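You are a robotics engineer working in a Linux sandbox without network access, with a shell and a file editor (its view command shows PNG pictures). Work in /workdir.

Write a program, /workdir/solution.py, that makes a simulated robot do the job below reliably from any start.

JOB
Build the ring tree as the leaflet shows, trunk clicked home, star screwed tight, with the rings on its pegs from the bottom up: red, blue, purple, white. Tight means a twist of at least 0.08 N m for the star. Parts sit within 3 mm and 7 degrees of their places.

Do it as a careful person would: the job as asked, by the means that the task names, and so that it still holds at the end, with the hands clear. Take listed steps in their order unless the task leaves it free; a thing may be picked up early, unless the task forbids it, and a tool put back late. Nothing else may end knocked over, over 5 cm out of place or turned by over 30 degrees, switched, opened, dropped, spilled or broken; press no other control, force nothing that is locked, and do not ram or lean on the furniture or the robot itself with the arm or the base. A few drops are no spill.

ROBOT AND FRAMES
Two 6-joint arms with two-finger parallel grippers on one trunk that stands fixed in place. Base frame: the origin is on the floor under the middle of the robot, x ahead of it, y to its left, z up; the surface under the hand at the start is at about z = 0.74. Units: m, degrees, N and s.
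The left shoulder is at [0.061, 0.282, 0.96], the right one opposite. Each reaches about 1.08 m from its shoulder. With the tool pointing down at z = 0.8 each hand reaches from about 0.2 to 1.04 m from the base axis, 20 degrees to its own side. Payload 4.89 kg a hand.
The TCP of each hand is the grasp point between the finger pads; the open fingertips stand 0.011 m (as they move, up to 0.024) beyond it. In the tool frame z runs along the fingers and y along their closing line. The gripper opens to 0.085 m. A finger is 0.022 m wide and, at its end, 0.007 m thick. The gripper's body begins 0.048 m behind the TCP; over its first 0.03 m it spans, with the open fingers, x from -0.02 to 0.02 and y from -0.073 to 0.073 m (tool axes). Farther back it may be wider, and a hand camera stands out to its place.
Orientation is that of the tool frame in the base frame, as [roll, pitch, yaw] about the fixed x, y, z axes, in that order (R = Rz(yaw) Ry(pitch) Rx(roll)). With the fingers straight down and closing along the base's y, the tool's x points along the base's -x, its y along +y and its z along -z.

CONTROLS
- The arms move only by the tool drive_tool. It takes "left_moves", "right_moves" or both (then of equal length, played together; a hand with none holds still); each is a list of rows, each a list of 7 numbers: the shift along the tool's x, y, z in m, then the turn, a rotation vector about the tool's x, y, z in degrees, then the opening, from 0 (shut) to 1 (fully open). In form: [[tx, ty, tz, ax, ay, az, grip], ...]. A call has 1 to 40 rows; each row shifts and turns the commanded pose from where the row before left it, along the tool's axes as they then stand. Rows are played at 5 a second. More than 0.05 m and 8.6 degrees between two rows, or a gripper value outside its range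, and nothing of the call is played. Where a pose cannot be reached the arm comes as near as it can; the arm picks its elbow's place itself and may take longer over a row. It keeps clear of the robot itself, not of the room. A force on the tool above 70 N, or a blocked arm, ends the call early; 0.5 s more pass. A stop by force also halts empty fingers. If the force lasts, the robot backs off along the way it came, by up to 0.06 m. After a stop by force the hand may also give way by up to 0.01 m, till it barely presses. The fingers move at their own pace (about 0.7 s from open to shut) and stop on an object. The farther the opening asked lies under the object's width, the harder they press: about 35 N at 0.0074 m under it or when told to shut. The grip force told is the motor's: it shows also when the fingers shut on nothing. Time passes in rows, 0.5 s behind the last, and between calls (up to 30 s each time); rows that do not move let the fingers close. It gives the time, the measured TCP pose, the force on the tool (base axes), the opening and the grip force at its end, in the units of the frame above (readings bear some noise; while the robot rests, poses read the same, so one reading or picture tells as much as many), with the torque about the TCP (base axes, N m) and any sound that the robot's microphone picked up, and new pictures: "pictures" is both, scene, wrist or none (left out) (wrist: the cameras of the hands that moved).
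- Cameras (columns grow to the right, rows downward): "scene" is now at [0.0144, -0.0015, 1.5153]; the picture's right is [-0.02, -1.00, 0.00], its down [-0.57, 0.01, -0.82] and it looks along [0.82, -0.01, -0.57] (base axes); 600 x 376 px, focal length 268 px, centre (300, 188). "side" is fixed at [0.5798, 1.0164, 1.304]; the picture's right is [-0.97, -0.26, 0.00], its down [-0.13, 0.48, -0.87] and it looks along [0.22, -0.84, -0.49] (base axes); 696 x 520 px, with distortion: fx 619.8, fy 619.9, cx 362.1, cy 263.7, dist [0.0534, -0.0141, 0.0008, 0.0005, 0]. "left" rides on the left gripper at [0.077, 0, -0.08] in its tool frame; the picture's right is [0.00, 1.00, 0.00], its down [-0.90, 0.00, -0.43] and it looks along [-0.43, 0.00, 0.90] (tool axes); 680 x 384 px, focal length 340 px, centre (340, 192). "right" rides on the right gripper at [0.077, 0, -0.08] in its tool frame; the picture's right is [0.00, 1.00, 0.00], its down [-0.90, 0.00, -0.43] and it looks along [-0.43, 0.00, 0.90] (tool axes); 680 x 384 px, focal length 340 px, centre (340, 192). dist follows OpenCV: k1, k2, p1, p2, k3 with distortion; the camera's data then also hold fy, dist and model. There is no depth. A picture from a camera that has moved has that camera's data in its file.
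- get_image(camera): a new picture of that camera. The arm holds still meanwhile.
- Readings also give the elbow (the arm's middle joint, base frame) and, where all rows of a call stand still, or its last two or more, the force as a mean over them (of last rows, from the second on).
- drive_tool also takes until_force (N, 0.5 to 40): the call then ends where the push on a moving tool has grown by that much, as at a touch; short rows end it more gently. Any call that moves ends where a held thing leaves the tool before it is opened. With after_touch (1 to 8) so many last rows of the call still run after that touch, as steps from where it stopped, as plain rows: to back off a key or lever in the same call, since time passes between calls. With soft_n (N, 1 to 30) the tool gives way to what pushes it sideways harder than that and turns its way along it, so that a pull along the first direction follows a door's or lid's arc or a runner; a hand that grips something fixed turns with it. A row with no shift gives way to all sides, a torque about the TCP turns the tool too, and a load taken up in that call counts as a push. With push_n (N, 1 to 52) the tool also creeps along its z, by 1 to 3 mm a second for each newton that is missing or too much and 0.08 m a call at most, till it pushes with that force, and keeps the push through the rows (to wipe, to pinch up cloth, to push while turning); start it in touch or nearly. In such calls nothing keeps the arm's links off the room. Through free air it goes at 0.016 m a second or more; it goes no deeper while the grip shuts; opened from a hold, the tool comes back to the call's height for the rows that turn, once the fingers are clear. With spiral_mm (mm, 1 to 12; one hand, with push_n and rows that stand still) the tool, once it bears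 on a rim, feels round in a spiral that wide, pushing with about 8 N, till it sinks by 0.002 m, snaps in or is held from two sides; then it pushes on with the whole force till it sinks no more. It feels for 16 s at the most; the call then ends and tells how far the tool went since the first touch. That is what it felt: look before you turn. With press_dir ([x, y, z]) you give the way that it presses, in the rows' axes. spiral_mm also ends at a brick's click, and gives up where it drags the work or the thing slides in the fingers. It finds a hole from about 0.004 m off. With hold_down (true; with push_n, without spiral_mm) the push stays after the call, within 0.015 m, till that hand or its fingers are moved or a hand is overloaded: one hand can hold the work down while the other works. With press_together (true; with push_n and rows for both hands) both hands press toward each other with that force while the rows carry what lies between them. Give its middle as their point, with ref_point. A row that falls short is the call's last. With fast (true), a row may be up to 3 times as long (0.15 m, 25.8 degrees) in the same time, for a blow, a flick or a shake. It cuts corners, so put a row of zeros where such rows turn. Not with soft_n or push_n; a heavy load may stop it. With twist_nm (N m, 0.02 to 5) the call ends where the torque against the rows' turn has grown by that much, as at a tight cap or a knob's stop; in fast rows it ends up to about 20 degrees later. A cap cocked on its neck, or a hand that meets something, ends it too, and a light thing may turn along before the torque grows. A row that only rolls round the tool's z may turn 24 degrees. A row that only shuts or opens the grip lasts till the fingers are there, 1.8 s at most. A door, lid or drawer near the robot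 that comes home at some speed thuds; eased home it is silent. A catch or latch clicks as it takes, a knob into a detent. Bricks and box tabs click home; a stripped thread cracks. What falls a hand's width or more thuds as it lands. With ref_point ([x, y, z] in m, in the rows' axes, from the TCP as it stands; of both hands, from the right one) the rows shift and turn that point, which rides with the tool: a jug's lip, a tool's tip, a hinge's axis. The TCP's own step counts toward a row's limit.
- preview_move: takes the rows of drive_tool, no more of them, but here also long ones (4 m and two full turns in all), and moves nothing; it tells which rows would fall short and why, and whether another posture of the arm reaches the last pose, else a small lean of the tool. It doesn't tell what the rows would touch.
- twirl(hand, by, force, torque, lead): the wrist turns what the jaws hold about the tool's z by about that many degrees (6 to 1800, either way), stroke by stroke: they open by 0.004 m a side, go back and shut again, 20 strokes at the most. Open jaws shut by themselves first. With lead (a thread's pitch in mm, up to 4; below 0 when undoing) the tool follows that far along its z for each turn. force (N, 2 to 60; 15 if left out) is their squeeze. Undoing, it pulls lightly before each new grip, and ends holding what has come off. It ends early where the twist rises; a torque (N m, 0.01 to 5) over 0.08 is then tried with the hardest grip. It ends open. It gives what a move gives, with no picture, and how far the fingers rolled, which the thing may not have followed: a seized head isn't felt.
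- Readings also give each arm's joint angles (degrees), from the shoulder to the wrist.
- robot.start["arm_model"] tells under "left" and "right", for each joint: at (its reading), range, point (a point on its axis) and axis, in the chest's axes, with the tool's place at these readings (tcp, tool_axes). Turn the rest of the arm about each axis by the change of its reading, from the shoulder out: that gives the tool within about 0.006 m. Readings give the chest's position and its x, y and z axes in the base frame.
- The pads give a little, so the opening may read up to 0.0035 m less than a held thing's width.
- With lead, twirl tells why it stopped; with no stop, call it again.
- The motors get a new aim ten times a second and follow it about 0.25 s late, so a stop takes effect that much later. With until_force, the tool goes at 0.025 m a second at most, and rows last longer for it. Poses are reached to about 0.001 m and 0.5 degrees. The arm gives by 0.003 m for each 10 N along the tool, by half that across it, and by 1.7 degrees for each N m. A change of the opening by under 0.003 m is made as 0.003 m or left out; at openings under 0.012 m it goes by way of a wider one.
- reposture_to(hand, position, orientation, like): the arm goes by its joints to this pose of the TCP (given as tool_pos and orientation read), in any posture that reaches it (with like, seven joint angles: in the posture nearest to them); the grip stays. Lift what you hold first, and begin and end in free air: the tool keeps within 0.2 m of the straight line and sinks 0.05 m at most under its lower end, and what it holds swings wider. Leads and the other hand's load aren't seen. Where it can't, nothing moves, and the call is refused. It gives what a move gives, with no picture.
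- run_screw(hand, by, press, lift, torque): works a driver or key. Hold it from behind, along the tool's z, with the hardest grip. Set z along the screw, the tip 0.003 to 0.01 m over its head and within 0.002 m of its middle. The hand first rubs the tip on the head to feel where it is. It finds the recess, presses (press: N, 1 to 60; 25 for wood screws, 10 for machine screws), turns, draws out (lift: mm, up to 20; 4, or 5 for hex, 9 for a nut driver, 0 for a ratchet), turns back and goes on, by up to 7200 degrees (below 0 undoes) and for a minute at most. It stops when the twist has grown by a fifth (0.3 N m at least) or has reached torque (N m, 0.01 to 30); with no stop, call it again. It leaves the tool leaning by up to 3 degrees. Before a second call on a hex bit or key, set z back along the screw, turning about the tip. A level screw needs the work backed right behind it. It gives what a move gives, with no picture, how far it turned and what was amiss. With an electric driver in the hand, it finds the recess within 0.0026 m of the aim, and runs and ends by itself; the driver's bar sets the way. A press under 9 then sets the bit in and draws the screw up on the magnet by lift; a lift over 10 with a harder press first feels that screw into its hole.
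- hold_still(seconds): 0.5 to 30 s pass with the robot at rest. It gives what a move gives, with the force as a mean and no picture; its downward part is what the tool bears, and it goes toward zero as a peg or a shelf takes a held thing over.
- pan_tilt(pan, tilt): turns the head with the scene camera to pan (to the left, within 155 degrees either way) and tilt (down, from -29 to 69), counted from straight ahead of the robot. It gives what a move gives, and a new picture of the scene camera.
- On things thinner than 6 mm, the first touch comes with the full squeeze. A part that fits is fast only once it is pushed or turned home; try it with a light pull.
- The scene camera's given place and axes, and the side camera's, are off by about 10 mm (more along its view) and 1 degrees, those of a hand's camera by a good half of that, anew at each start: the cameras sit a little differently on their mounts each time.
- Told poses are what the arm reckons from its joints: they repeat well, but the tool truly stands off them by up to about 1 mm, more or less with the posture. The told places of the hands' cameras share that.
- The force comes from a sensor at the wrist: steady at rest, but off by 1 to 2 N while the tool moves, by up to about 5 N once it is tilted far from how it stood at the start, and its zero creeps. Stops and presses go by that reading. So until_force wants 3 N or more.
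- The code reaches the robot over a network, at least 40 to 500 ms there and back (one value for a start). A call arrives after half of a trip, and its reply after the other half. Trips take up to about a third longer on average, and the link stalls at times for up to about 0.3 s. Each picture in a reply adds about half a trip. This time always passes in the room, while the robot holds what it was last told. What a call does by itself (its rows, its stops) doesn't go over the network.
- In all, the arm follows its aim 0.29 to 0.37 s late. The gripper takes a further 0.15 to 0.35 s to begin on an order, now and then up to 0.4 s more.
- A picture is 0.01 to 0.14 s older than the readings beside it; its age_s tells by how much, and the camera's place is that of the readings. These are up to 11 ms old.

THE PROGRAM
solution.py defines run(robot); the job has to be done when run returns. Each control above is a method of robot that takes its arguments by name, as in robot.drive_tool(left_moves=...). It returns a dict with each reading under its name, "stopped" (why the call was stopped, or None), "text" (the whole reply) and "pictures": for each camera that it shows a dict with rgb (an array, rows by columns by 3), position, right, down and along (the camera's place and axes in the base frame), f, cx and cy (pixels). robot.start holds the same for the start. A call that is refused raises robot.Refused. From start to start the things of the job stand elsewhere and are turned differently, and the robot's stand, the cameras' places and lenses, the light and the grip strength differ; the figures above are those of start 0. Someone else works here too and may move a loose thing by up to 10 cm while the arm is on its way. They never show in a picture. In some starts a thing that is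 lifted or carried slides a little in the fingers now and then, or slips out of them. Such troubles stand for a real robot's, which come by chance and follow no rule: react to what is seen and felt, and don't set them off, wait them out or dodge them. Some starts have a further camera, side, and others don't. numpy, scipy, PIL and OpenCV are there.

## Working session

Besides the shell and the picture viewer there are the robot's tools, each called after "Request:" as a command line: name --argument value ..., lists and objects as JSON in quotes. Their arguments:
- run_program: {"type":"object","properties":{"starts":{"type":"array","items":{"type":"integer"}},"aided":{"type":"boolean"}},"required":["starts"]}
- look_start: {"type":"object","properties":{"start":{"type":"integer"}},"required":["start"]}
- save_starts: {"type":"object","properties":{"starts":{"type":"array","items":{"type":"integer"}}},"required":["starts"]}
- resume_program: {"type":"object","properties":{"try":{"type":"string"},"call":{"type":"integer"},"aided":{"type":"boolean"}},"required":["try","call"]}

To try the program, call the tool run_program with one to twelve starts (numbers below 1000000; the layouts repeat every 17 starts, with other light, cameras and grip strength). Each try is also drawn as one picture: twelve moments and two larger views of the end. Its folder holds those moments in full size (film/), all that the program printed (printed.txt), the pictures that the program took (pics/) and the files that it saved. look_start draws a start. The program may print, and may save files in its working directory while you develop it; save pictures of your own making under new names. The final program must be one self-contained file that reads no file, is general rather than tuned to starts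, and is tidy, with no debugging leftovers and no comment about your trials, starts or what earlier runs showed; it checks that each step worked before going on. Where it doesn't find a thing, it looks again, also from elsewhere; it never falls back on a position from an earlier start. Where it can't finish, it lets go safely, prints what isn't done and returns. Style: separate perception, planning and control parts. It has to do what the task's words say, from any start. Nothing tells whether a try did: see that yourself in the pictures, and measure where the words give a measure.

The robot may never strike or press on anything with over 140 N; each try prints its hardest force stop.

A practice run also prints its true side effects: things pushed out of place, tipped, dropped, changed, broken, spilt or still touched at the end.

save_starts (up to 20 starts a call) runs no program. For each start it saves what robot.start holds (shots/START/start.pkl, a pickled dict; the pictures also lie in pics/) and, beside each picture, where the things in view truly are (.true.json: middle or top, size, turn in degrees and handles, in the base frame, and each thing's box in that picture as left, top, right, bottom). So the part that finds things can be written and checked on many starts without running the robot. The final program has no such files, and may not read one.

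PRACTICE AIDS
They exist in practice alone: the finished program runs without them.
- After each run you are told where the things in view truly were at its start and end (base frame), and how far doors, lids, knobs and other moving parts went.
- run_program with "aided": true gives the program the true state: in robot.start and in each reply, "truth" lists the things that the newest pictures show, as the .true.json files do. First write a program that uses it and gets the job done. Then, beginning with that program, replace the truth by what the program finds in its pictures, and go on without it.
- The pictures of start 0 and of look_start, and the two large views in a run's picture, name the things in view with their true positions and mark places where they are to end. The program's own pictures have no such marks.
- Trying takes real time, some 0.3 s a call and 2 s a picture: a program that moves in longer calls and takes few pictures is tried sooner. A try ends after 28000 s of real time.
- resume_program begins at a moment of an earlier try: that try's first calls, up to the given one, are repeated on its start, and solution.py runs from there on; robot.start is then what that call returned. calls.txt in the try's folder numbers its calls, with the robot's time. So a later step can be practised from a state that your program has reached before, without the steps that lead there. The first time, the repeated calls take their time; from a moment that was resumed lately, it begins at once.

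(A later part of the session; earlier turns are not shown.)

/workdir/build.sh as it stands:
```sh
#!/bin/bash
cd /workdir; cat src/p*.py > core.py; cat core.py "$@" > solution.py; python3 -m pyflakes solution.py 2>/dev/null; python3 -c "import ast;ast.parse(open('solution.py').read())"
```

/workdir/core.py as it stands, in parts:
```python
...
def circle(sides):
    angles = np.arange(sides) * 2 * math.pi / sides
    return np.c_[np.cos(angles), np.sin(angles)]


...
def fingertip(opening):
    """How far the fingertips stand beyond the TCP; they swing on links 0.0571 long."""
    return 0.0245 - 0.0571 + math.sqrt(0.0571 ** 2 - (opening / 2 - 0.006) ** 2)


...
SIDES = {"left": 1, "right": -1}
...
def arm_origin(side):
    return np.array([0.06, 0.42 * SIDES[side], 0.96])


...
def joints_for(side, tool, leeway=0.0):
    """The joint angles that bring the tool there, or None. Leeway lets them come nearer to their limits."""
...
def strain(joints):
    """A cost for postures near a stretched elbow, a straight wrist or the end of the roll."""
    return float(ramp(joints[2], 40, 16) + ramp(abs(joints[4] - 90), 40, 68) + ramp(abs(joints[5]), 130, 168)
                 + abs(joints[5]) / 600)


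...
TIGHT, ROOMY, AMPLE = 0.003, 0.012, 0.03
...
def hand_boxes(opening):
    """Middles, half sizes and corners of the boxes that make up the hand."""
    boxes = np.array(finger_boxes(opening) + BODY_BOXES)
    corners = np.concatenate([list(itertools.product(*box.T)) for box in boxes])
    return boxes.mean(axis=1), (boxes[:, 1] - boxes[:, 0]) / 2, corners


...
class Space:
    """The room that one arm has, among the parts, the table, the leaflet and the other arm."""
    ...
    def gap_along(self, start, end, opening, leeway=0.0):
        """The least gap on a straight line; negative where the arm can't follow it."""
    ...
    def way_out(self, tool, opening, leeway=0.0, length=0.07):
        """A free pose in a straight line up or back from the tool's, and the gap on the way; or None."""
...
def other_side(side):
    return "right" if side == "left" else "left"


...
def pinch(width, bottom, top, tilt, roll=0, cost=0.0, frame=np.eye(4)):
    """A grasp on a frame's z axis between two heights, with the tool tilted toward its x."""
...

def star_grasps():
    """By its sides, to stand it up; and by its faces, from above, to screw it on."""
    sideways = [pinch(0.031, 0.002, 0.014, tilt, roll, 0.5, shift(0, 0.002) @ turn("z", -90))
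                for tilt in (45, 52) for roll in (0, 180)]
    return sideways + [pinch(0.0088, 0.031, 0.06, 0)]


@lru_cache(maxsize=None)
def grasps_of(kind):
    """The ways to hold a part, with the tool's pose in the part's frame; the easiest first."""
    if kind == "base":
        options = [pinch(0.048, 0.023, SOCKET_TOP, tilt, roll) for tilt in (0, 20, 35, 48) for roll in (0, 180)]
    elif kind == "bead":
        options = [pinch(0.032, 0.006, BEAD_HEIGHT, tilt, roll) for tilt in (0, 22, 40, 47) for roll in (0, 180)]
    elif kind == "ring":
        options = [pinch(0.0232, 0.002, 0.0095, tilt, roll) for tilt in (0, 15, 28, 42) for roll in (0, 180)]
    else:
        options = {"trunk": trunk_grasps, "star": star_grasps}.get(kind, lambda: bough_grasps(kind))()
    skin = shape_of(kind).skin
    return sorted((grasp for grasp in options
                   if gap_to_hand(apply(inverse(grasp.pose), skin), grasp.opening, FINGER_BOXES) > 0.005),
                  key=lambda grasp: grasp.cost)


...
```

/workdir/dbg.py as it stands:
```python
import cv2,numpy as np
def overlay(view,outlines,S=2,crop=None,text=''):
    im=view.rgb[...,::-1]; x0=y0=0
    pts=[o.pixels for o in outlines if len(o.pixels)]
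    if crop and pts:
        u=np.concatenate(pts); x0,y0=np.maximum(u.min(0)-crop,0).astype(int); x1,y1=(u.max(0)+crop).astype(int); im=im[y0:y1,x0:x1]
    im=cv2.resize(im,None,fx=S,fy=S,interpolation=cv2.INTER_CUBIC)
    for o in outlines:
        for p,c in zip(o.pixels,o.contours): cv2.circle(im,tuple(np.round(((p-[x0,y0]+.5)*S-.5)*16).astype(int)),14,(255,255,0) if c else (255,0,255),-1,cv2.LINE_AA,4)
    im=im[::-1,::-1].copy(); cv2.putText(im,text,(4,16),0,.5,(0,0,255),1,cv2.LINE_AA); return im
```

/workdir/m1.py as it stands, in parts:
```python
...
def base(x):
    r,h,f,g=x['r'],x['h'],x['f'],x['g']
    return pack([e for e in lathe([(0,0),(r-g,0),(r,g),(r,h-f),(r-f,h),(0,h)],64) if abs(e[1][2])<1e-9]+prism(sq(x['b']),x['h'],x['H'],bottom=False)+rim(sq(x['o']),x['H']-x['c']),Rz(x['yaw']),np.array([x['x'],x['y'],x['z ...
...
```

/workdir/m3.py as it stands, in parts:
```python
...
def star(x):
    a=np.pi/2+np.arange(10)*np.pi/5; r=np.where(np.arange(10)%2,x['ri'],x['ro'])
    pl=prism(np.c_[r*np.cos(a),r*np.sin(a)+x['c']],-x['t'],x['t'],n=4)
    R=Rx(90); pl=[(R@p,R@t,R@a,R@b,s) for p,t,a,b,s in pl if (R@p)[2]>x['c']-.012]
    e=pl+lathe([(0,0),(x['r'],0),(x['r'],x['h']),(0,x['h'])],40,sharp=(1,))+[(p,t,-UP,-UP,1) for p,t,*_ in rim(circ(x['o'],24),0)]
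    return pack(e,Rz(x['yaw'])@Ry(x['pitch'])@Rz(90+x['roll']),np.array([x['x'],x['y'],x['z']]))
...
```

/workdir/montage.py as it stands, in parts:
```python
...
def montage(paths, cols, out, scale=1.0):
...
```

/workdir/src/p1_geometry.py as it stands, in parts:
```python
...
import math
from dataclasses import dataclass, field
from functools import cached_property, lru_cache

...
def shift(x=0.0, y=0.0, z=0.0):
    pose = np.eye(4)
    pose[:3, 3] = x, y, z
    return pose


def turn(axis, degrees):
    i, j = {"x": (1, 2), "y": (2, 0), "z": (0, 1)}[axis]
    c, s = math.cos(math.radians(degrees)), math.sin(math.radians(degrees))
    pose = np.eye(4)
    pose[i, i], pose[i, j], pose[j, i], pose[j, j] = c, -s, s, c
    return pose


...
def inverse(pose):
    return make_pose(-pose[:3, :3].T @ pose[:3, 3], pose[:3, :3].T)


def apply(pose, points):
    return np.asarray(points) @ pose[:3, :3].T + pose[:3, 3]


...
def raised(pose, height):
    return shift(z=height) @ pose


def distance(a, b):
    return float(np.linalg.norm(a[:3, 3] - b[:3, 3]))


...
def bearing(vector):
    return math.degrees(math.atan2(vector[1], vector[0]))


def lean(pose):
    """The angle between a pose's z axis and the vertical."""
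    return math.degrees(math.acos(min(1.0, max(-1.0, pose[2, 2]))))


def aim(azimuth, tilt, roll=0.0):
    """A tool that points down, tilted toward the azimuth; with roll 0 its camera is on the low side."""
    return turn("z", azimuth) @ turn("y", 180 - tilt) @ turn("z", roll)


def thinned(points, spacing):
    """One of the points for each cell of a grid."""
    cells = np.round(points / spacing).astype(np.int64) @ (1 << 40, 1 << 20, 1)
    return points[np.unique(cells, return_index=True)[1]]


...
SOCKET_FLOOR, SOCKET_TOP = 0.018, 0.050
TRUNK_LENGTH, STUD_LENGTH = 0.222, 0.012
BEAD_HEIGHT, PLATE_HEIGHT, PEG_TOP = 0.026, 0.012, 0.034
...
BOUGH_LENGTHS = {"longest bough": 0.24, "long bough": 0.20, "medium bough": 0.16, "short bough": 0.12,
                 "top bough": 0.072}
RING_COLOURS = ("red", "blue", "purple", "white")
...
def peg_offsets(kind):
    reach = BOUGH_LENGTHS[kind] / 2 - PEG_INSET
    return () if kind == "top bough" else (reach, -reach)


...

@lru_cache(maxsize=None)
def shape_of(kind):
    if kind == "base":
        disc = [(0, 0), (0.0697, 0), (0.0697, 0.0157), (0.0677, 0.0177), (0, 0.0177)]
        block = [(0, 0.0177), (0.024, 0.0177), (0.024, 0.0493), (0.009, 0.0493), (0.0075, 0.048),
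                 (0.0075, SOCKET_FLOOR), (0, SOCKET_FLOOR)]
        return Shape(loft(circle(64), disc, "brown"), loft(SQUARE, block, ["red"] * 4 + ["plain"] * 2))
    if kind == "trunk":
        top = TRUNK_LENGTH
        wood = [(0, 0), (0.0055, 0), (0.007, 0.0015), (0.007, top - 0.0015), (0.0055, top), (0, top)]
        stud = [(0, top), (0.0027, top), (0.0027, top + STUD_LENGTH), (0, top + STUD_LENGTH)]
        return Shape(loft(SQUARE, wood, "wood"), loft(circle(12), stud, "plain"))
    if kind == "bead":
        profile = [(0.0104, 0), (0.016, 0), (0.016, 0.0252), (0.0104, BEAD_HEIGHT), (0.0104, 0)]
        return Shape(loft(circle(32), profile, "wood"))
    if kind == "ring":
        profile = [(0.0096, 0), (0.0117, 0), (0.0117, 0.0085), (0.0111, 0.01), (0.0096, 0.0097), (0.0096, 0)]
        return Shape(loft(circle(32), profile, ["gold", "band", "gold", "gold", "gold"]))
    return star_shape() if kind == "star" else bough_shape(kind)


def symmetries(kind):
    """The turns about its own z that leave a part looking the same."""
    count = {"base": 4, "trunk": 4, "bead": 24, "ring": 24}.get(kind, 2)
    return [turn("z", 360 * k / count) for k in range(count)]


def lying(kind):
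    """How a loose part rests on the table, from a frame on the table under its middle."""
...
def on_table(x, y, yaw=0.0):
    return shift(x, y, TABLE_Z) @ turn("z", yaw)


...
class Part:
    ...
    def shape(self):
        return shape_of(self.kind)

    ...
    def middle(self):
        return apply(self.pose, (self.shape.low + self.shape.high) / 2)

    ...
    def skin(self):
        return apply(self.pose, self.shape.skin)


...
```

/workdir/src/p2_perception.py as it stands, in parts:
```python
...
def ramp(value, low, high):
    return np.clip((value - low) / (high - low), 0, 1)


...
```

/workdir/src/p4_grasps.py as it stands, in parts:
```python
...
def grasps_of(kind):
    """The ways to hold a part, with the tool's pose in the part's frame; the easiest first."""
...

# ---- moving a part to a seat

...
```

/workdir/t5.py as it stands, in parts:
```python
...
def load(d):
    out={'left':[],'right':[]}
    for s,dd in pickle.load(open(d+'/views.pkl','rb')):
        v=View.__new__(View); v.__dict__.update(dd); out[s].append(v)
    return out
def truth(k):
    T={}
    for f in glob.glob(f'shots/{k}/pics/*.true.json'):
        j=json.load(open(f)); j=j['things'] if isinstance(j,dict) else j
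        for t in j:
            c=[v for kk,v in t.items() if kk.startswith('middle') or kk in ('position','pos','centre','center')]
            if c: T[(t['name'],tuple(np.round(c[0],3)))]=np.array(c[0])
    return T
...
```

View /workdir/v/a.png

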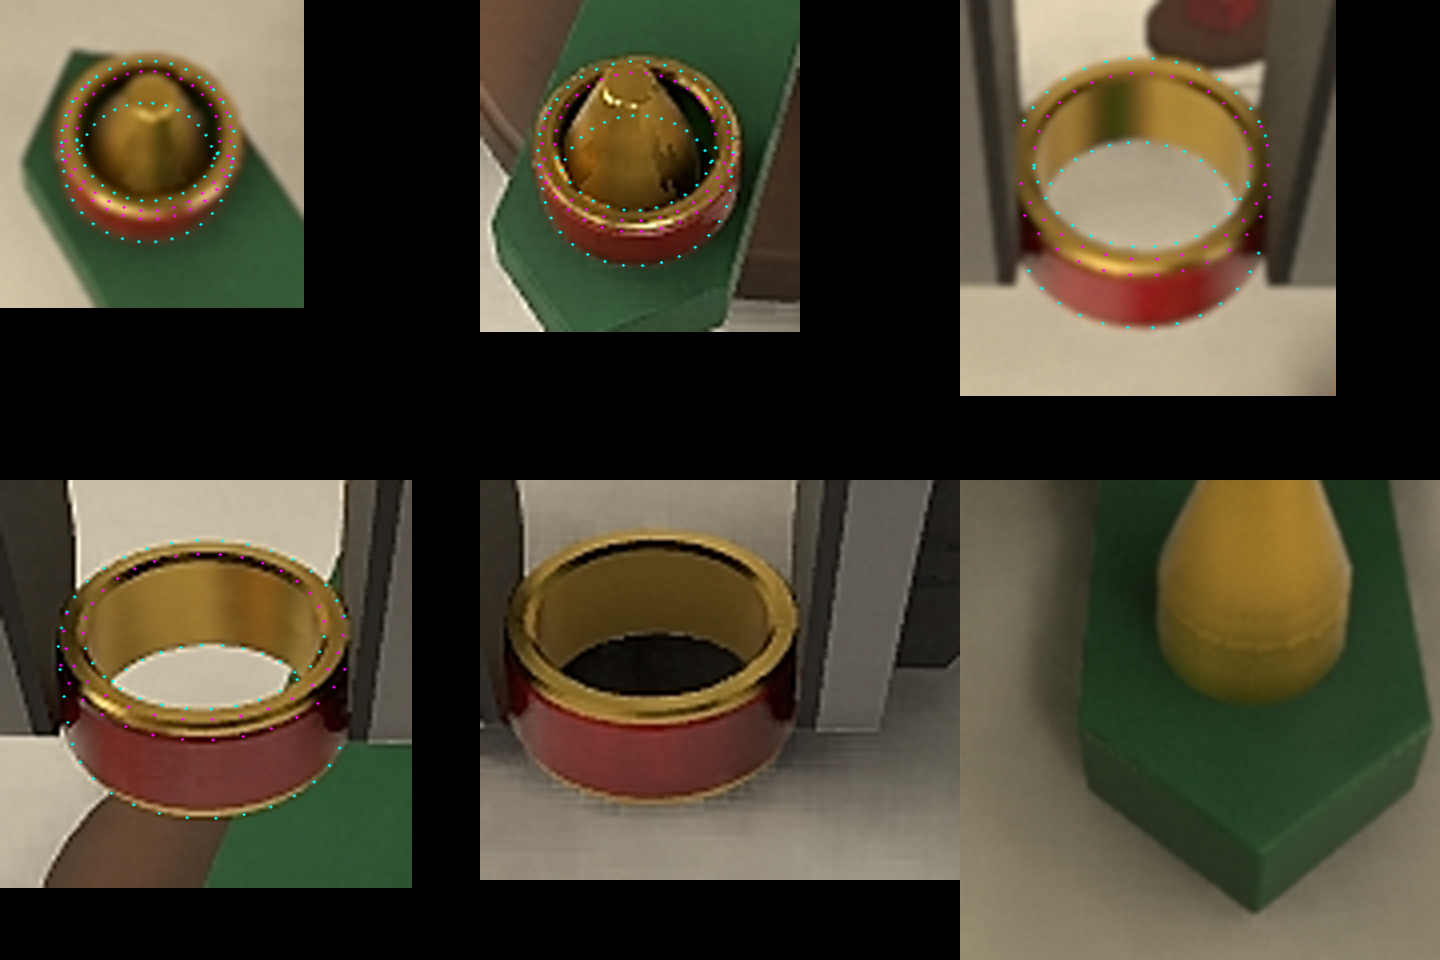

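```bash
cd /workdir; python3 - <<'E'
p='src/p4_grasps.py'; s=open(p).read()
a=s.index("# ---- moving a part to a seat")
s=s[:a]+'''# ---- the leaflet's steps

HOVER, STAGING = 0.012, 0.05


@dataclass(eq=False)
class Seat:
    """Where a part is to go: onto a host, which it first meets at the height entry, or onto the table."""
    kind: str
    place: np.ndarray
    entry: float = 0.0
    host: Part = None

    @property
    def pose(self):
        return self.place if self.host is None else self.host.pose @ self.place

    @property
    def screws(self):
        return self.kind == "star" and self.host is not None

    @property
    def turns(self):
        return symmetries("ring" if self.screws else self.kind)

    @property
    def grasps(self):
        return [grasp for grasp in grasps_of(self.kind) if not self.screws or lean(grasp.pose) > 179]


@dataclass(frozen=True)
class Step:
    """A part to go on the base, on the trunk at a level, or on a bough's peg (level 0 or 1)."""
    kind: str
    host: str
    level: int = 0
    colour: str = ""

    def __str__(self):
        return f"{self.colour} {self.kind} on the {self.host}".strip()

    def seat(self, tree):
        host = next(part for part in tree if part.kind == self.host)
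        if self.kind == "trunk":
            return Seat(self.kind, shift(z=SOCKET_FLOOR), SOCKET_TOP - SOCKET_FLOOR, host)
        if self.kind == "ring":
            peg = shift(peg_offsets(self.host)[self.level], 0, PLATE_HEIGHT)
            return Seat(self.kind, peg, PEG_TOP - PLATE_HEIGHT, host)
        height = SOCKET_TOP - SOCKET_FLOOR + self.level * (BEAD_HEIGHT + PLATE_HEIGHT)
        height += BEAD_HEIGHT * (self.kind in BOUGH_LENGTHS)
        return Seat(self.kind, shift(z=height) @ turn("z", 90 * self.level), TRUNK_LENGTH + STUD_LENGTH - height, host)


def leaflet_steps():
    yield Step("trunk", "base")
    for level, bough in enumerate(BOUGH_LENGTHS):
        yield Step("bead", "trunk", level)
        yield Step(bough, "trunk", level)
        yield from (Step("ring", bough, peg, RING_COLOURS[level]) for peg in range(len(peg_offsets(bough))))
    yield Step("star", "trunk", len(BOUGH_LENGTHS))


STEPS = list(leaflet_steps())


# ---- moving a part to a seat

@dataclass(eq=False)
class Plan:
    """A hand takes a part, turned by twin, from the approach pose on, and puts it on its seat, turned by turned."""
    part: Part
    seat: Seat
    cost: float
    side: str
    grasp: Grasp
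    twin: np.ndarray
    approach: np.ndarray
    turned: np.ndarray


def crowding(gap):
    return 1.5 * float(ramp(gap, 0.008, TIGHT))


def best_option(options, rate):
    """The cheapest of (cost, option), once rate has added its cost to each; rate gives None for a bad one."""
    best = None
    for cost, option in sorted(options, key=lambda entry: entry[0]):
        if best and best[0] <= cost:
            break
        rated = rate(option)
        if rated and (best is None or cost + rated[0] < best[0]):
            best = (cost + rated[0], option, *rated[1:])
    return best


def cheapest(plans):
    return min((plan for plan in plans if plan), key=lambda plan: plan.cost, default=None)


def plan_pick(space, part, grasp):
    """The best way to close this grasp on a part: (cost, its twin turn, the pose to approach from), or None."""
    options = []
    for twin in symmetries(part.kind, flipped=True):
        tool = part.pose @ twin @ grasp.pose
        joints = joints_for(space.side, tool) if tool[2, 2] < -0.3 and abs(tool[2, 1]) < 0.15 else None
        if joints is not None:
            options.append((strain(joints), twin))

    def rate(twin):
        way = space.way_out(part.pose @ twin @ grasp.pose, grasp.opening)
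        return way and (crowding(way[1]), way[0])

    return best_option(options, rate)


def plan_place(space, seat, grasp):
    """The best way to lower a part held with this grasp onto its seat: (cost, its turn there), or None."""
    options = []
    for turned in seat.turns:
        tool = seat.pose @ turned @ grasp.pose
        ends = [joints_for(space.side, raised(tool, height)) for height in (0, seat.entry + STAGING)]
        if tool[2, 2] < 0.05 and all(joints is not None for joints in ends):
            options.append((max(map(strain, ends)), turned))

    def rate(turned):
        tool = seat.pose @ turned @ grasp.pose
        gap = space.gap_along(tool, raised(tool, seat.entry + STAGING), grasp.opening)
        return gap >= TIGHT and space.way_out(tool, grasp.opening) and (crowding(gap),)

    return best_option(options, rate)


def parked(side):
    return joints_for(side, shift(0.38, 0.40 if side == "left" else -0.34, 1.10) @ aim(0, 0))


@dataclass(eq=False)
class Scene:
    """The tree so far, the loose parts, the leaflet, and the area of the table that the parts were laid out on."""
    tree: list
    loose: list
    leaflet: np.ndarray
    area: ConvexHull

    def space(self, side, without=None, seat=None, other_joints=None):
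        """The room for an arm, leaving out a part that it holds and what lies right under its seat."""
        points = np.concatenate([part.skin for part in self.tree + self.loose if part is not without] + [np.zeros((0, 3))])
        if seat is not None and seat.host is not None:
            local = apply(inverse(seat.pose), points)
            points = points[(local[:, 2] > 0.001) | (np.linalg.norm(local[:, :2], axis=1) > 0.035)]
        return Space(side, points, self.leaflet, parked(other_side(side)) if other_joints is None else other_joints)

    def changed(self, part, pose):
        """This scene with a part moved, and the part as it then is."""
        moved = replace(part, pose=pose)
        tree, loose = ([moved if other is part else other for other in parts] for parts in (self.tree, self.loose))
        return replace(self, tree=tree, loose=loose), moved

    def after(self, step, part):
        """This scene once a step is done with that part."""
        return replace(self, tree=[*self.tree, Part(step.kind, step.seat(self.tree).pose)],
                       loose=[other for other in self.loose if other is not part])

    def parts_for(self, step):
        """The loose parts that would do for a step, nearest to the tree first."""
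        return sorted((part for part in self.loose if (part.kind, part.colour) == (step.kind, step.colour)),
                      key=lambda part: distance(part.pose, self.tree[0].pose))

    def picker(self, part):
        space = cache(self.space)
        return cache(lambda side, grasp: plan_pick(space(side), part, grasp))

    def placer(self, part, seat):
        space = cache(lambda side: self.space(side, part, seat))
        return cache(lambda side, grasp: plan_place(space(side), seat, grasp))

    def direct(self, part, seat, pick=None, place=None):
        """The best plan that takes a part to its seat in one go, or None."""
        pick, place = pick or self.picker(part), place or self.placer(part, seat)

        def rate(hold):
            return pick(*hold) and place(*hold) and (pick(*hold)[0] + place(*hold)[0],)

        best = best_option(holds(seat.grasps), rate)
        return best and Plan(part, seat, best[0], *best[1], *pick(*best[1])[1:], place(*best[1])[1])

    def free_places(self, part, rest, room=0.022):
        """Poses in which a part would rest on a free spot of the table, the handiest first."""
        others = cKDTree(np.concatenate([other.skin[:, :2] for other in self.tree + self.loose if other is not part]))
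        low, high, edges = self.area.min_bound, self.area.max_bound, self.area.equations
        spots = np.mgrid[low[0]:high[0]:0.015, low[1]:high[1]:0.015].reshape(2, -1).T
        options = []
        for yaw in {"bead": [0], "ring": [0], "trunk": range(0, 360, 30)}.get(part.kind, range(0, 180, 30)):
            footprint = spots[:, None] + thinned(apply(turn("z", yaw) @ rest, part.shape.skin) * (1, 1, 0), 0.015)[:, :2]
            inside = -(footprint @ edges[:, :2].T + edges[:, 2]).max(axis=(1, 2))
            gaps = np.minimum(others.query(footprint, distance_upper_bound=0.05)[0].min(axis=1), 0.05)
            costs = (np.abs(spots[:, 0] - 0.7) + 0.3 * np.linalg.norm(spots - part.middle[:2], axis=1) - 4 * gaps
                     + 0.2 * ramp(np.linalg.norm(spots - self.tree[0].middle[:2], axis=1), 0.25, 0.1))
            options += [(costs[k], yaw, spots[k]) for k in np.flatnonzero((gaps > room) & (inside > -0.005))]
        tried = []
        for _, yaw, spot in sorted(options, key=lambda option: option[0]):
            if all(yaw != other_yaw or np.linalg.norm(spot - other) > 0.05 for other_yaw, other in tried):
                tried.append((yaw, spot))
                yield on_table(*spot, yaw) @ rest

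    def relay(self, part, seat, later=None):
        """The best plan that puts a part down where a hand can take it on to its seat in the later scene; or None."""
        later = later or self
        pick, place, plans = self.picker(part), later.placer(part, seat), []
        if not (any(pick(*hold) for _, hold in holds(grasps_of(part.kind)))
                and any(place(*hold) for _, hold in holds(seat.grasps))):
            return None
        for pose in itertools.islice(self.free_places(part, np.eye(4) if seat.screws else lying(part.kind)), 80):
            plan = self.direct(part, Seat(part.kind, pose), pick)
            scene, moved = later.changed(part, pose)
            onward = plan and scene.direct(moved, seat, place=place)
            if onward:
                plans.append(replace(plan, cost=plan.cost + onward.cost + 1))
            if len(plans) == 5:
                break
        return cheapest(plans)

    def plan(self, step):
        """The next move toward a step: one that does it, or one that lays its part ready; or None."""
        seat, parts = step.seat(self.tree), self.parts_for(step)
        plans = [self.direct(part, seat) for part in parts]
        easy = [plan for plan in plans if plan and plan.cost < cheapest(plans).cost + 0.8]
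        if easy and easy[0].cost < 3.5:
            return easy[0]
        return cheapest([*plans, *(self.relay(part, seat) for part in parts[:2])])

    def timely_move(self, steps):
        """A plan for a part that the growing tree would put out of reach, or None if there is no such part."""
        scene = self
        for step in steps:
            parts = scene.parts_for(step)
            part = next((part for part in parts if scene.within_reach(part)), None)
            plan = part is None and parts and self.relay(parts[0], step.seat(scene.tree), scene)
            if plan:
                return plan
            scene = scene.after(step, part or next(iter(parts), None))
        return None

    def within_reach(self, part):
        pick = self.picker(part)
        return any(pick(*hold) and pick(*hold)[0] < 1.5 for _, hold in holds(grasps_of(part.kind)))

    def hardship(self, base_pose):
        """How awkward the seats of a tree on a base at that pose would be to reach; infinite if one can't be."""
        scene, total = self.changed(self.tree[0], base_pose)[0], 0.0
        for step in STEPS:
            seat, part = step.seat(scene.tree), next(iter(scene.parts_for(step)), None)
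            place = scene.placer(part, seat)
            best = best_option(holds(seat.grasps), lambda hold: place(*hold))
            if best is None:
                return math.inf
            scene, total = scene.after(step, part), total + best[0]
        return total


def holds(grasps):
    return [(grasp.cost, (side, grasp)) for grasp in grasps for side in SIDES]
'''
open(p,'w').write(s)
p='src/p1_geometry.py'; s=open(p).read()
s=s.replace("from dataclasses import dataclass, field\nfrom functools import cached_property, lru_cache","from dataclasses import dataclass, field, replace\nfrom functools import cache, cached_property")
s=s.replace('''def symmetries(kind):
    """The turns about its own z that leave a part looking the same."""
    count = {"base": 4, "trunk": 4, "bead": 24, "ring": 24}.get(kind, 2)
    return [turn("z", 360 * k / count) for k in range(count)]
''','''@cache
def symmetries(kind, flipped=False):
    """The turns about its own z that leave a part looking the same; with flipped, also those end over end."""
    count = {"base": 4, "trunk": 4, "bead": 24, "ring": 24}.get(kind, 2)
    turns = [turn("z", 360 * k / count) for k in range(count)]
    flip = shift(z=shape_of(kind).high[2]) @ turn("x", 180)
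    return turns + [flip @ turned for turned in turns if flipped and kind in ("bead", "ring")]
''')
s=s.replace("[(0.0104, 0), (0.016, 0), (0.016, 0.0252), (0.0104, BEAD_HEIGHT), (0.0104, 0)]","[(0.0104, 0), (0.016, 0), (0.016, 0.0257), (0.0104, BEAD_HEIGHT), (0.0104, 0)]")
open(p,'w').write(s)
E
sed -i 's/@lru_cache(maxsize=None)/@cache/' src/p*.py; ./build.sh
cat > t9.py <<'E'
from t5 import *
def scene(k):
    parts=[Part(a,b,colour=c) for a,b,c in pickle.load(open(f'v/layout{k}.pkl','rb'))]
    for p in parts: p.pose[2,3]=(on_table(0,0)@lying(p.kind))[2,3]
    return Scene([p for p in parts if p.kind=='base'],[p for p in parts if p.kind!='base'],pickle.load(open(f'v/leaflet{k}.pkl','rb')),ConvexHull(np.concatenate([p.skin[:,:2] for p in parts])))
def desc(pl): return f"{pl.part.kind[:5]}:{pl.side[0]}{round(180-lean(pl.grasp.pose))}/{pl.cost:.1f}"+('' if pl.seat.host else '>%s'%pl.seat.pose[:2,3].round(2))
if __name__=='__main__':
  for k in map(int,sys.argv[1:]):
    P=scene(k); t=time.time(); line=[]; base=P.tree[0]
    hs=[P.hardship(base.pose@turn('z',a)) for a in (0,90)]; print(k,base.middle[:2].round(3),round(bearing(base.pose[:3,0])),np.round(hs,1),'t',round(time.time()-t))
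    if min(hs)==np.inf: continue
    base.pose=base.pose@turn('z',90*int(np.argmin(hs)))
    for _ in range(4):
        pl=P.timely_move(STEPS)
        if not pl: break
        line.append('PRE '+desc(pl)); pl.part.pose=pl.seat.pose
    line.append('t%d'%(time.time()-t))
    for step in STEPS:
        for _ in range(3):
            pl=P.plan(step)
            if not pl: line.append(f'NONE({step})'); break
            line.append(desc(pl))
            if pl.seat.host: break
            pl.part.pose=pl.seat.pose
        P=P.after(step,pl.part if pl else P.parts_for(step)[0])
    print('  ',round(time.time()-t),' '.join(line),flush=True)
E
(python3 t9.py 0 1 2 3 4 5 > v/o1.txt 2>&1 & python3 t9.py 7 9 12 14 15 > v/o2.txt 2>&1; wait); cat v/o1.txt v/o2.txt
```

```text
0 [0.78  0.179] 5 [5.7 5.6] t 5
   20 t5 trunk:r45/0.6 bead:r40/0.7 longe:l40/0.9 ring:l28/0.6 ring:r15/0.3 bead:r40/0.7 long :l0/2.4>[0.74 0.47] long :l40/0.8 ring:l0/0.0 ring:l28/1.4 bead:l40/0.7 mediu:l0/0.8 ring:l0/0.1 ring:l28/0.5 bead:r40/0.7 short:l0/0.2 ring:r42/0.7 ring:l15/0.3 bead:r40/0.7 top b:l0/0.3 NONE(star on the trunk)
1 [0.765 0.246] 28 [5.5 5.5] t 4
   16 t6 trunk:l45/0.7 bead:l40/0.7 longe:l15/1.7 ring:l15/0.5 ring:l0/0.0 bead:l40/0.7 long :l40/0.8 ring:l0/0.0 ring:l0/0.0 bead:r40/0.7 mediu:l0/0.8 ring:l0/0.1 ring:l0/0.1 bead:l40/0.7 short:l0/0.1 ring:l0/0.0 ring:l0/0.0 bead:l22/0.4 top b:l0/0.1 NONE(star on the trunk)
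2 [0.876 0.195] 63 [inf inf] t 5
3 [0.849 0.237] 48 [7.9 7.9] t 5
   14 t5 trunk:l45/0.4 bead:l40/0.7 longe:l40/0.8 ring:l0/0.3 ring:r28/0.5 bead:l40/0.7 long :l40/0.9 ring:l28/0.5 ring:l15/0.3 bead:l40/0.7 mediu:l0/0.8 ring:l0/0.1 ring:l0/0.3 bead:l40/0.7 short:l0/0.4 ring:l15/0.3 ring:l0/0.0 bead:l0/0.3 top b:l0/0.4 NONE(star on the trunk)
4 [0.723 0.181] 46 [5.4 5.5] t 6
   22 t8 trunk:r45/1.1 bead:r40/0.7 longe:l40/0.9 ring:l15/0.3 ring:r0/0.2 bead:r40/0.7 long :l28/1.2 ring:r15/0.3 ring:r28/0.5 bead:r40/0.7 mediu:r15/0.7 ring:l0/0.1 ring:l15/0.3 bead:r40/0.7 short:l0/0.2 ring:l15/0.4 ring:l15/0.4 bead:r40/0.8 top b:l0/0.2 NONE(star on the trunk)
5 [0.762 0.246] 21 [5.6 5.5] t 4
   17 t5 trunk:l45/0.5 bead:l40/0.7 longe:l28/1.2 ring:l0/0.0 ring:l0/0.0 bead:l40/0.7 long :l15/2.0 ring:l0/0.0 ring:l42/1.5 bead:r40/0.7 mediu:l0/0.8 ring:l0/0.1 ring:l15/0.3 bead:r40/0.7 short:l0/0.2 ring:l15/0.3 ring:l0/0.0 bead:r40/0.7 top b:l0/0.2 NONE(star on the trunk)
7 [ 0.949 -0.007] 4 [inf inf] t 2
9 [0.658 0.219] 22 [5.5 5.5] t 5
   15 t6 trunk:r45/0.7 bead:l40/0.7 NONE(longest bough on the trunk) ring:l0/0.0 ring:r15/0.3 bead:r40/0.7 long :l40/1.3 ring:l15/0.4 ring:l15/0.4 bead:r40/0.7 mediu:l0/0.8 ring:l0/0.1 ring:l28/0.5 bead:l40/0.7 short:l0/0.2 ring:l0/0.3 ring:l0/0.1 bead:r22/0.4 top b:l0/0.2 NONE(star on the trunk)
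12 [0.902 0.14 ] 28 [inf inf] t 4
14 [0.902 0.103] 86 [inf inf] t 3
15 [0.841 0.213] 79 [7.7 7.7] t 5
   16 t5 trunk:l68/0.6 bead:l40/0.7 longe:l40/0.8 ring:l15/0.3 ring:l15/1.0 bead:l40/0.7 long :l40/1.6 ring:l0/0.1 ring:l42/0.7 bead:l40/0.7 mediu:l0/0.7 ring:l15/0.3 ring:l28/0.5 bead:r47/0.8 short:l15/0.6 ring:l0/0.1 ring:l0/0.2 bead:l22/0.5 top b:l0/0.2 NONE(star on the trunk)
```

```bash
cd /workdir; cat > t12.py <<'E'
from t9 import *
for g in grasps_of('star'): print(round(g.cost,2), round(180-lean(g.pose)), g.pose[:3,3].round(3), g.pose[:3,1].round(2))
P=scene(1); star=[p for p in P.loose if p.kind=='star'][0]
print(star.pose.round(3))
for g in grasps_of('star'):
    for tw in symmetries('star'):
        t=star.pose@tw@g.pose; j=joints_for('left',t); print(t[2,:].round(3), None if j is None else P.space('left').gap(j,g.opening,low=True))
for k in range(17):
    T=truth(k); print(k,[m[:2] for (n,_),m in T.items() if 'base' in n][:1],[m[:2] for (n,_),m in T.items() if 'longest' in n][:1])
ims=[]
for k in (2,7,9,12,14,1):
    P=scene(k); im=np.full((420,660,3),255,np.uint8); f=lambda p:(int((0.72-p[1])*550),int((1.2-p[0])*550))
    for x in np.arange(.5,1.2,.1): cv2.line(im,f((x,.7)),f((x,-.5)),(230,230,230))
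    for y in np.arange(-.4,.7,.1): cv2.line(im,f((.4,y)),f((1.2,y)),(230,230,230) if abs(y)>.01 else (150,150,150))
    for p in P.tree+P.loose:
        for q in p.skin: cv2.circle(im,f(q),0,{'base':(0,0,160),'ring':(255,0,0),'star':(0,180,220),'bead':(60,100,150),'trunk':(60,100,150)}.get(p.kind,(0,130,0)))
    cv2.line(im,f(apply(P.leaflet,(0,.21,0))),f(apply(P.leaflet,(0,-.21,0))),(0,0,0),2)
    for s in (1,-1): cv2.circle(im,f((0.06,.42*s)),int(.85*550),(200,150,255))
    cv2.putText(im,str(k),(5,20),0,.7,(0,0,0)); ims.append(im)
montage(ims,2,'v/a.png')
E
python3 t12.py
```

```text
0.0 0 [0.    0.    0.055] [0. 1. 0.]
1.25 45 [-0.     0.011  0.027] [1. 0. 0.]
1.37 52 [-0.     0.012  0.025] [1. 0. 0.]
1.45 45 [-0.     0.011  0.027] [-1. -0.  0.]
1.57 52 [-0.     0.012  0.025] [-1. -0.  0.]
[[ 0.743 -0.101 -0.662  0.828]
 [-0.67  -0.112 -0.734  0.109]
 [-0.     0.988 -0.151  0.755]
 [ 0.     0.     0.     1.   ]]
[0.    0.988 0.151 0.747] None
[-0.    -0.988  0.151  0.747] None
[ 0.806 -0.    -0.592  0.762] 0.0002453575259447893
[-0.592  0.     0.806  0.74 ] None
[ 0.728 -0.    -0.686  0.763] 0.00020839008652173696
[-0.489  0.     0.872  0.739] None
[-0.806  0.    -0.592  0.762] -0.009604716354790207
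[ 0.592 -0.     0.806  0.74 ] None
[-0.728  0.    -0.686  0.763] 0.00020839008652173696
[ 0.489 -0.     0.872  0.739] None
0 [array([0.78 , 0.178])] [array([0.747, 0.473])]
1 [array([0.764, 0.247])] [array([0.919, 0.395])]
2 [array([0.876, 0.196])] [array([0.7 , 0.49])]
3 [array([0.848, 0.237])] [array([0.63 , 0.535])]
4 [array([0.723, 0.181])] [array([0.687, 0.444])]
5 [array([0.762, 0.246])] [array([0.693, 0.511])]
6 [array([0.768, 0.21 ])] [array([0.699, 0.464])]
7 [array([ 0.943, -0.006])] [array([0.741, 0.532])]
8 [array([0.868, 0.207])] [array([0.72 , 0.486])]
9 [array([0.656, 0.22 ])] [array([1.013, 0.524])]
10 [array([0.742, 0.158])] [array([0.714, 0.447])]
11 [array([0.769, 0.014])] [array([0.807, 0.328])]
12 [array([0.904, 0.14 ])] [array([0.752, 0.508])]
13 [array([0.8 , 0.28])] [array([0.758, 0.579])]
14 [array([0.902, 0.104])] [array([0.766, 0.423])]
15 [array([0.84 , 0.214])] [array([0.787, 0.576])]
16 [array([0.847, 0.301])] [array([0.763, 0.554])]
```

View /workdir/v/a.png

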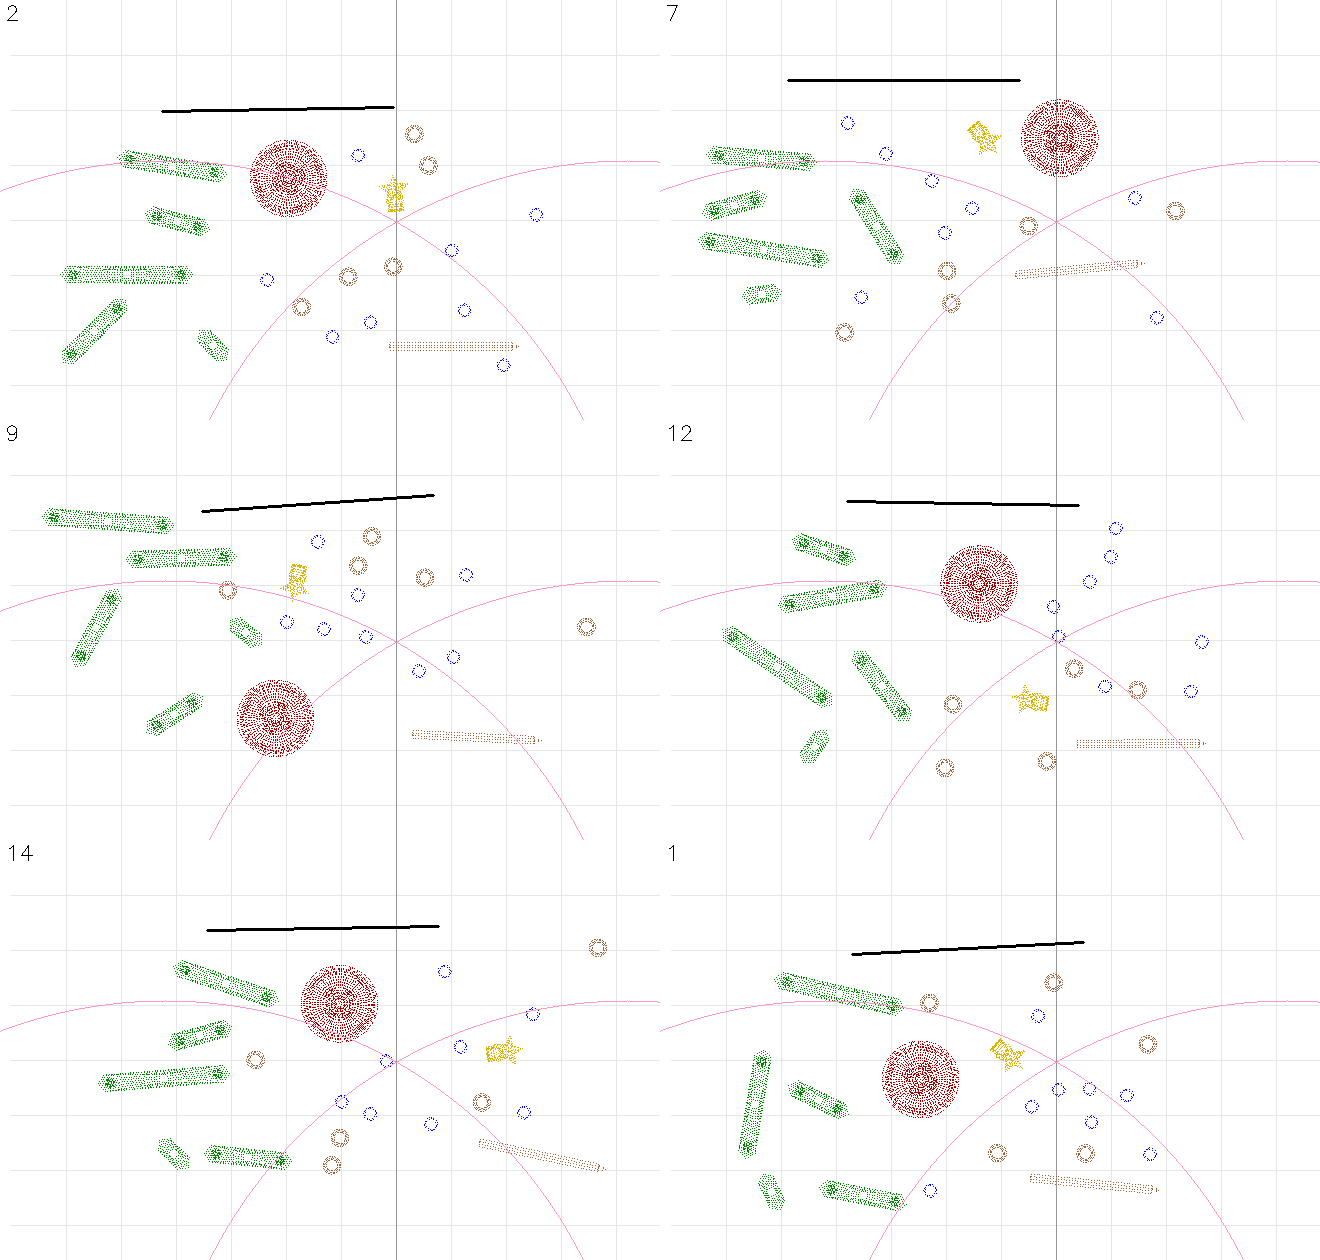

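```bash
cd /workdir; python3 - <<'E'
p='src/p4_grasps.py'; s=open(p).read()
a=s.index("def star_grasps"); b=s.index("@cache\ndef grasps_of")
s=s[:a]+'''def star_grasps():
    """By its sides, to turn it round or stand it up; and by its faces, from above, to screw it on."""
    sideways = [pinch(0.031, 0.002, 0.016, tilt, roll, 0.5, inverse(lying("star")) @ shift(-0.012) @ turn("z", 180))
                for tilt in (38, 29, 0, -25, -45) for roll in (0, 180)]
    return sideways + [pinch(0.0088, 0.031, 0.06, 0)]


'''+s[b:]
a=s.index("    def free_places"); b=s.index("def holds(")
s=s[:a]+'''    def spots(self, footprint):
        """The points of a grid at which a footprint lies within the area."""
        low, high, edges = self.area.min_bound, self.area.max_bound, self.area.equations
        spots = np.mgrid[low[0]:high[0]:0.015, low[1]:high[1]:0.015].reshape(2, -1).T
        return spots[((spots[:, None] + footprint) @ edges[:, :2].T + edges[:, 2]).max(axis=(1, 2)) < 0.005]

    def free_places(self, part, rest, tree):
        """Poses in which a part would rest on a free spot of the table, clear of that tree too; the handiest first."""
        others = cKDTree(np.concatenate([other.skin[:, :2] for other in tree + self.tree + self.loose if other is not part]))
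        options = []
        for yaw in range(0, 360 // len(symmetries(part.kind)) if lean(rest) < 1 else 360, 30):
            footprint = thinned(apply(turn("z", yaw) @ rest, part.shape.skin) * (1, 1, 0), 0.015)[:, :2]
            spots = self.spots(footprint)
            gaps = np.minimum(others.query(spots[:, None] + footprint, distance_upper_bound=0.05)[0].min(axis=1), 0.05)
            costs = (np.abs(spots[:, 0] - 0.7) + 0.3 * np.linalg.norm(spots - part.middle[:2], axis=1) - 4 * gaps
                     + 0.2 * ramp(np.linalg.norm(spots - tree[0].middle[:2], axis=1), 0.25, 0.1))
            options += [(costs[k], yaw, spots[k]) for k in np.flatnonzero(gaps > 0.022)]
        tried = []
        for _, yaw, spot in sorted(options, key=lambda option: option[0]):
            if all(yaw != other_yaw or np.linalg.norm(spot - other) > 0.05 for other_yaw, other in tried):
                tried.append((yaw, spot))
                yield on_table(*spot, yaw) @ rest

    def relay(self, part, seat, later=None, stages=1):
        """The best plan that puts a part down where it can be taken on to its seat in the later scene; or None."""
        later = later or self
        pick, place, plans = self.picker(part), later.placer(part, seat), []
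        if not (any(pick(*hold) for _, hold in holds(grasps_of(part.kind)))
                and any(place(*hold) for _, hold in holds(seat.grasps))):
            return None
        rest = np.eye(4) if seat.screws and stages == 1 else lying(part.kind)
        for pose in itertools.islice(self.free_places(part, rest, later.tree), 80):
            plan = self.direct(part, Seat(part.kind, pose), pick)
            scene, moved = later.changed(part, pose)
            onward = plan and (scene.direct(moved, seat, place=place) if stages == 1 else scene.relay(moved, seat))
            if onward:
                plans.append(replace(plan, cost=plan.cost + onward.cost + 1))
            if len(plans) * stages >= 5:
                break
        return cheapest(plans)

    def plan(self, step):
        """The next move toward a step: one that does it, or one that lays its part ready; or None."""
        seat, parts = step.seat(self.tree), self.parts_for(step)
        plans = [self.direct(part, seat) for part in parts]
        easy = [plan for plan in plans if plan and plan.cost < cheapest(plans).cost + 0.8]
        if easy and easy[0].cost < 3.5:
            return easy[0]
        return (cheapest([*plans, *(self.relay(part, seat) for part in parts[:2])])
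                or cheapest(self.relay(part, seat, stages=2) for part in parts[:1]))

    # ---- looking ahead

    def in_the_way(self, site):
        """The loose parts that lie where the base would stand."""
        return [part for part in self.loose if np.linalg.norm(part.skin[:, :2] - site[:2, 3], axis=1).min() < 0.083]

    def within_reach(self, part):
        pick = self.picker(part)
        return any(pick(*hold) and pick(*hold)[0] < 1.5 for _, hold in holds(grasps_of(part.kind)))

    def timely_move(self, site):
        """A plan for a part that the tree, growing on that site, would put out of reach; or None."""
        scene, covered = self.changed(self.tree[0], site)[0], self.in_the_way(site)
        for step in STEPS:
            parts = scene.parts_for(step)
            part = next((part for part in parts if part not in covered and scene.within_reach(part)), None)
            if parts and not part:
                part, seat = parts[0], step.seat(scene.tree)
                plan = self.relay(part, seat, scene) or self.relay(part, seat, scene, stages=2)
                if plan:
                    return plan
            scene = scene.after(step, part)
        return None

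    def hardship(self, site):
        """How awkward the seats of a tree on that site would be to reach; infinite if one can't be."""
        covered = self.in_the_way(site)
        scenes = [replace(self, tree=[Part("base", site)], loose=[part for part in self.loose if part not in covered])]
        for step in STEPS[:-1]:
            scenes.append(scenes[-1].after(step, next(iter(scenes[-1].parts_for(step)), None)))
        total = 0.0
        for step, scene in zip(STEPS[::-1], scenes[::-1]):
            seat = step.seat(scene.tree)
            place = scene.placer(next(iter(scene.parts_for(step)), None), seat)
            best = best_option(holds(seat.grasps), lambda hold: place(*hold))
            if best is None:
                return math.inf
            total += best[0]
        return total

    def site(self):
        """The base's pose for building, its x along the longest bough: where it is, or else near by; or None."""
        base = self.tree[0].pose
        sites = [shift(*(spot - base[:2, 3])) @ base for spot in self.spots(0.07 * circle(12))]
        sites = [site for site in sites if any(
            joints_for(side, raised(site, 0.39) @ aim(bearing(site[:3, 3] - arm_origin(side)) - bearing(site[:3, 0]), 0))
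            is not None for side in SIDES)]
        sites.sort(key=lambda site: distance(site, base) + 0.08 * len(self.in_the_way(site)))
        for site in [base, *sites[:40:2]]:
            hardship, site = min(((self.hardship(option), option) for option in (site, site @ turn("z", 90))),
                                 key=lambda entry: entry[0])
            if hardship < math.inf:
                return site
        return None


'''+s[b:]
open(p,'w').write(s)
p='t9.py'; s=open(p).read()
a=s.index("    hs=["); b=s.index("    line.append('t%d'")
s=s[:a]+'''    site=P.site(); print(k,base.middle[:2].round(3),site is not None and site[:2,3].round(3),'t',round(time.time()-t))
    if site is None: continue
    for _ in range(5):
        pl=P.timely_move(site)
        if not pl: break
        line.append('PRE '+desc(pl)); pl.part.pose=pl.seat.pose
    if distance(site,base.pose)>.001:
        pl=P.direct(base,Seat('base',site)); line.append(desc(pl) if pl else 'NOBASE')
    base.pose=site
'''+s[b:]
s=s.replace("line.append(desc(pl))\n            if","line.append(desc(pl) if pl.cost>1.4 or not pl.seat.host or pl.part.kind in ('star','trunk') else '.')\n            if")
open(p,'w').write(s)
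E
./build.sh; python3 - <<'E'
from core import *
for g in grasps_of('star'):
    c=apply(g.pose,hand_boxes(round(g.width,3))[2][:16]); print(round(g.cost,2), round(180-lean(g.pose)), g.pose[:3,3].round(3), 'lowest',c[:,2].min().round(4),'tip pt in tool',apply(inverse(g.pose),[(0,0,.017),(0,0,.01)]).round(4)[:,[0,2]].tolist(), round(fingertip(g.width),4))
E
(python3 t9.py 0 1 2 3 4 5 > v/o1.txt 2>&1 & python3 t9.py 7 9 12 14 15 > v/o2.txt 2>&1; wait); cat v/o1.txt v/o2.txt
```

```text
0.0 0 [0.    0.    0.055] lowest 0.031 tip pt in tool [[0.0, 0.0385], [0.0, 0.0455]] 0.0245
0.5 99 [-0.     0.013  0.016] lowest 0.0032 tip pt in tool [[-0.0012, 0.0134], [-0.0081, 0.0123]] 0.0237
0.7 99 [-0.     0.013  0.016] lowest 0.0032 tip pt in tool [[0.0012, 0.0134], [0.0081, 0.0123]] 0.0237
0.92 124 [-0.     0.015  0.01 ] lowest -0.0072 tip pt in tool [[-0.0021, 0.0164], [-0.008, 0.0126]] 0.0237
0.98 70 [-0.     0.017  0.023] lowest 0.004 tip pt in tool [[0.0006, 0.0177], [-0.006, 0.0201]] 0.0237
1.12 124 [-0.     0.015  0.01 ] lowest -0.0072 tip pt in tool [[0.0021, 0.0164], [0.008, 0.0126]] 0.0237
1.13 61 [-0.     0.016  0.024] lowest 0.0028 tip pt in tool [[0.0019, 0.0177], [-0.0042, 0.0211]] 0.0237
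1.18 70 [-0.     0.017  0.023] lowest 0.004 tip pt in tool [[-0.0006, 0.0177], [0.006, 0.0201]] 0.0237
1.25 144 [0.    0.013 0.008] lowest -0.01 tip pt in tool [[-0.0049, 0.0152], [-0.0091, 0.0095]] 0.0237
1.33 61 [-0.     0.016  0.024] lowest 0.0028 tip pt in tool [[-0.0019, 0.0177], [0.0042, 0.0211]] 0.0237
1.45 144 [0.    0.013 0.008] lowest -0.01 tip pt in tool [[0.0049, 0.0152], [0.0091, 0.0095]] 0.0237
0 [0.78  0.179] [0.78  0.179] t 5
   31 PRE star:l144/5.5>[0.69 0.49] t15 trunk:r45/0.6 . . . . . long :l0/2.3>[0.74 0.41] . . ring:l28/1.4 . . . . . . . . . . star:l61/2.5>[0.69 0.52] star:l0/0.1
1 [0.765 0.246] [0.765 0.246] t 5
   17 t6 trunk:l45/0.7 . longe:l15/1.7 . . . . . . . . . . . . . . . . star:r61/2.7>[ 0.71 -0.07] star:l0/0.1
2 [0.876 0.195] [0.839 0.213] t 5
   24 base:l0/0.1>[0.84 0.21] t5 trunk:l45/0.4 . . . . . . . . . . . . . . . . . . star:r99/5.4>[ 0.72 -0.04] star:r61/3.4>[ 0.7  -0.01] star:l0/0.6
3 [0.849 0.237] [0.849 0.237] t 5
   16 t5 trunk:l45/0.4 . . . . . . . . . . . . . . . . . . star:r61/3.5>[0.7  0.01] star:l0/0.7
4 [0.723 0.181] [0.723 0.181] t 5
   20 t7 trunk:r45/1.1 . . . . . . . . . . . . . . . . . . star:r61/2.6>[ 0.7 -0.1] star:l0/0.1
5 [0.762 0.246] [0.762 0.246] t 4
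   17 t5 trunk:l45/0.5 . . . . . long :l15/2.0 . ring:l42/1.5 . . . . . . . . . . star:r61/2.8>[ 0.7  -0.08] star:l0/0.1
7 [ 0.949 -0.007] [ 0.775 -0.053] t 6
   29 PRE trunk:r45/2.1>[ 0.59 -0.07] base:r35/0.6>[ 0.77 -0.05] t9 trunk:r45/0.4 . . . . . . . . . . . . . . . . . . star:l70/5.5>[0.7  0.16] star:l61/3.1>[0.7  0.19] star:r0/0.7
9 [0.658 0.219] [0.658 0.219] t 5
   23 t6 trunk:r45/0.7 . NONE(longest bough on the trunk) . . . . . . . . . . . . . . . . star:l99/4.6>[ 0.72 -0.12] star:r61/2.8>[ 0.71 -0.09] star:l0/0.1
12 [0.902 0.14 ] [0.821 0.158] t 6
   23 base:l0/0.3>[0.82 0.16] t6 trunk:r45/0.6 . . . . . . . . . . . . . . . . . . star:l99/5.1>[ 0.7 -0.1] star:r61/3.3>[ 0.7  -0.07] star:l0/0.6
14 [0.902 0.103] [0.818 0.142] t 6
   22 base:l20/0.4>[0.82 0.14] t8 trunk:r68/0.7 . . . . . long :l15/2.0 . . . . . ring:r28/1.8>[ 0.7  -0.23] . . . . . . . star:r61/3.2>[ 0.7  -0.14] star:l0/0.6
15 [0.841 0.213] [0.841 0.213] t 6
   17 t6 trunk:l68/0.6 . . . . . long :l40/1.6 . . . . . . . . . . . . star:r61/3.3>[ 0.69 -0.01] star:l0/0.6
```

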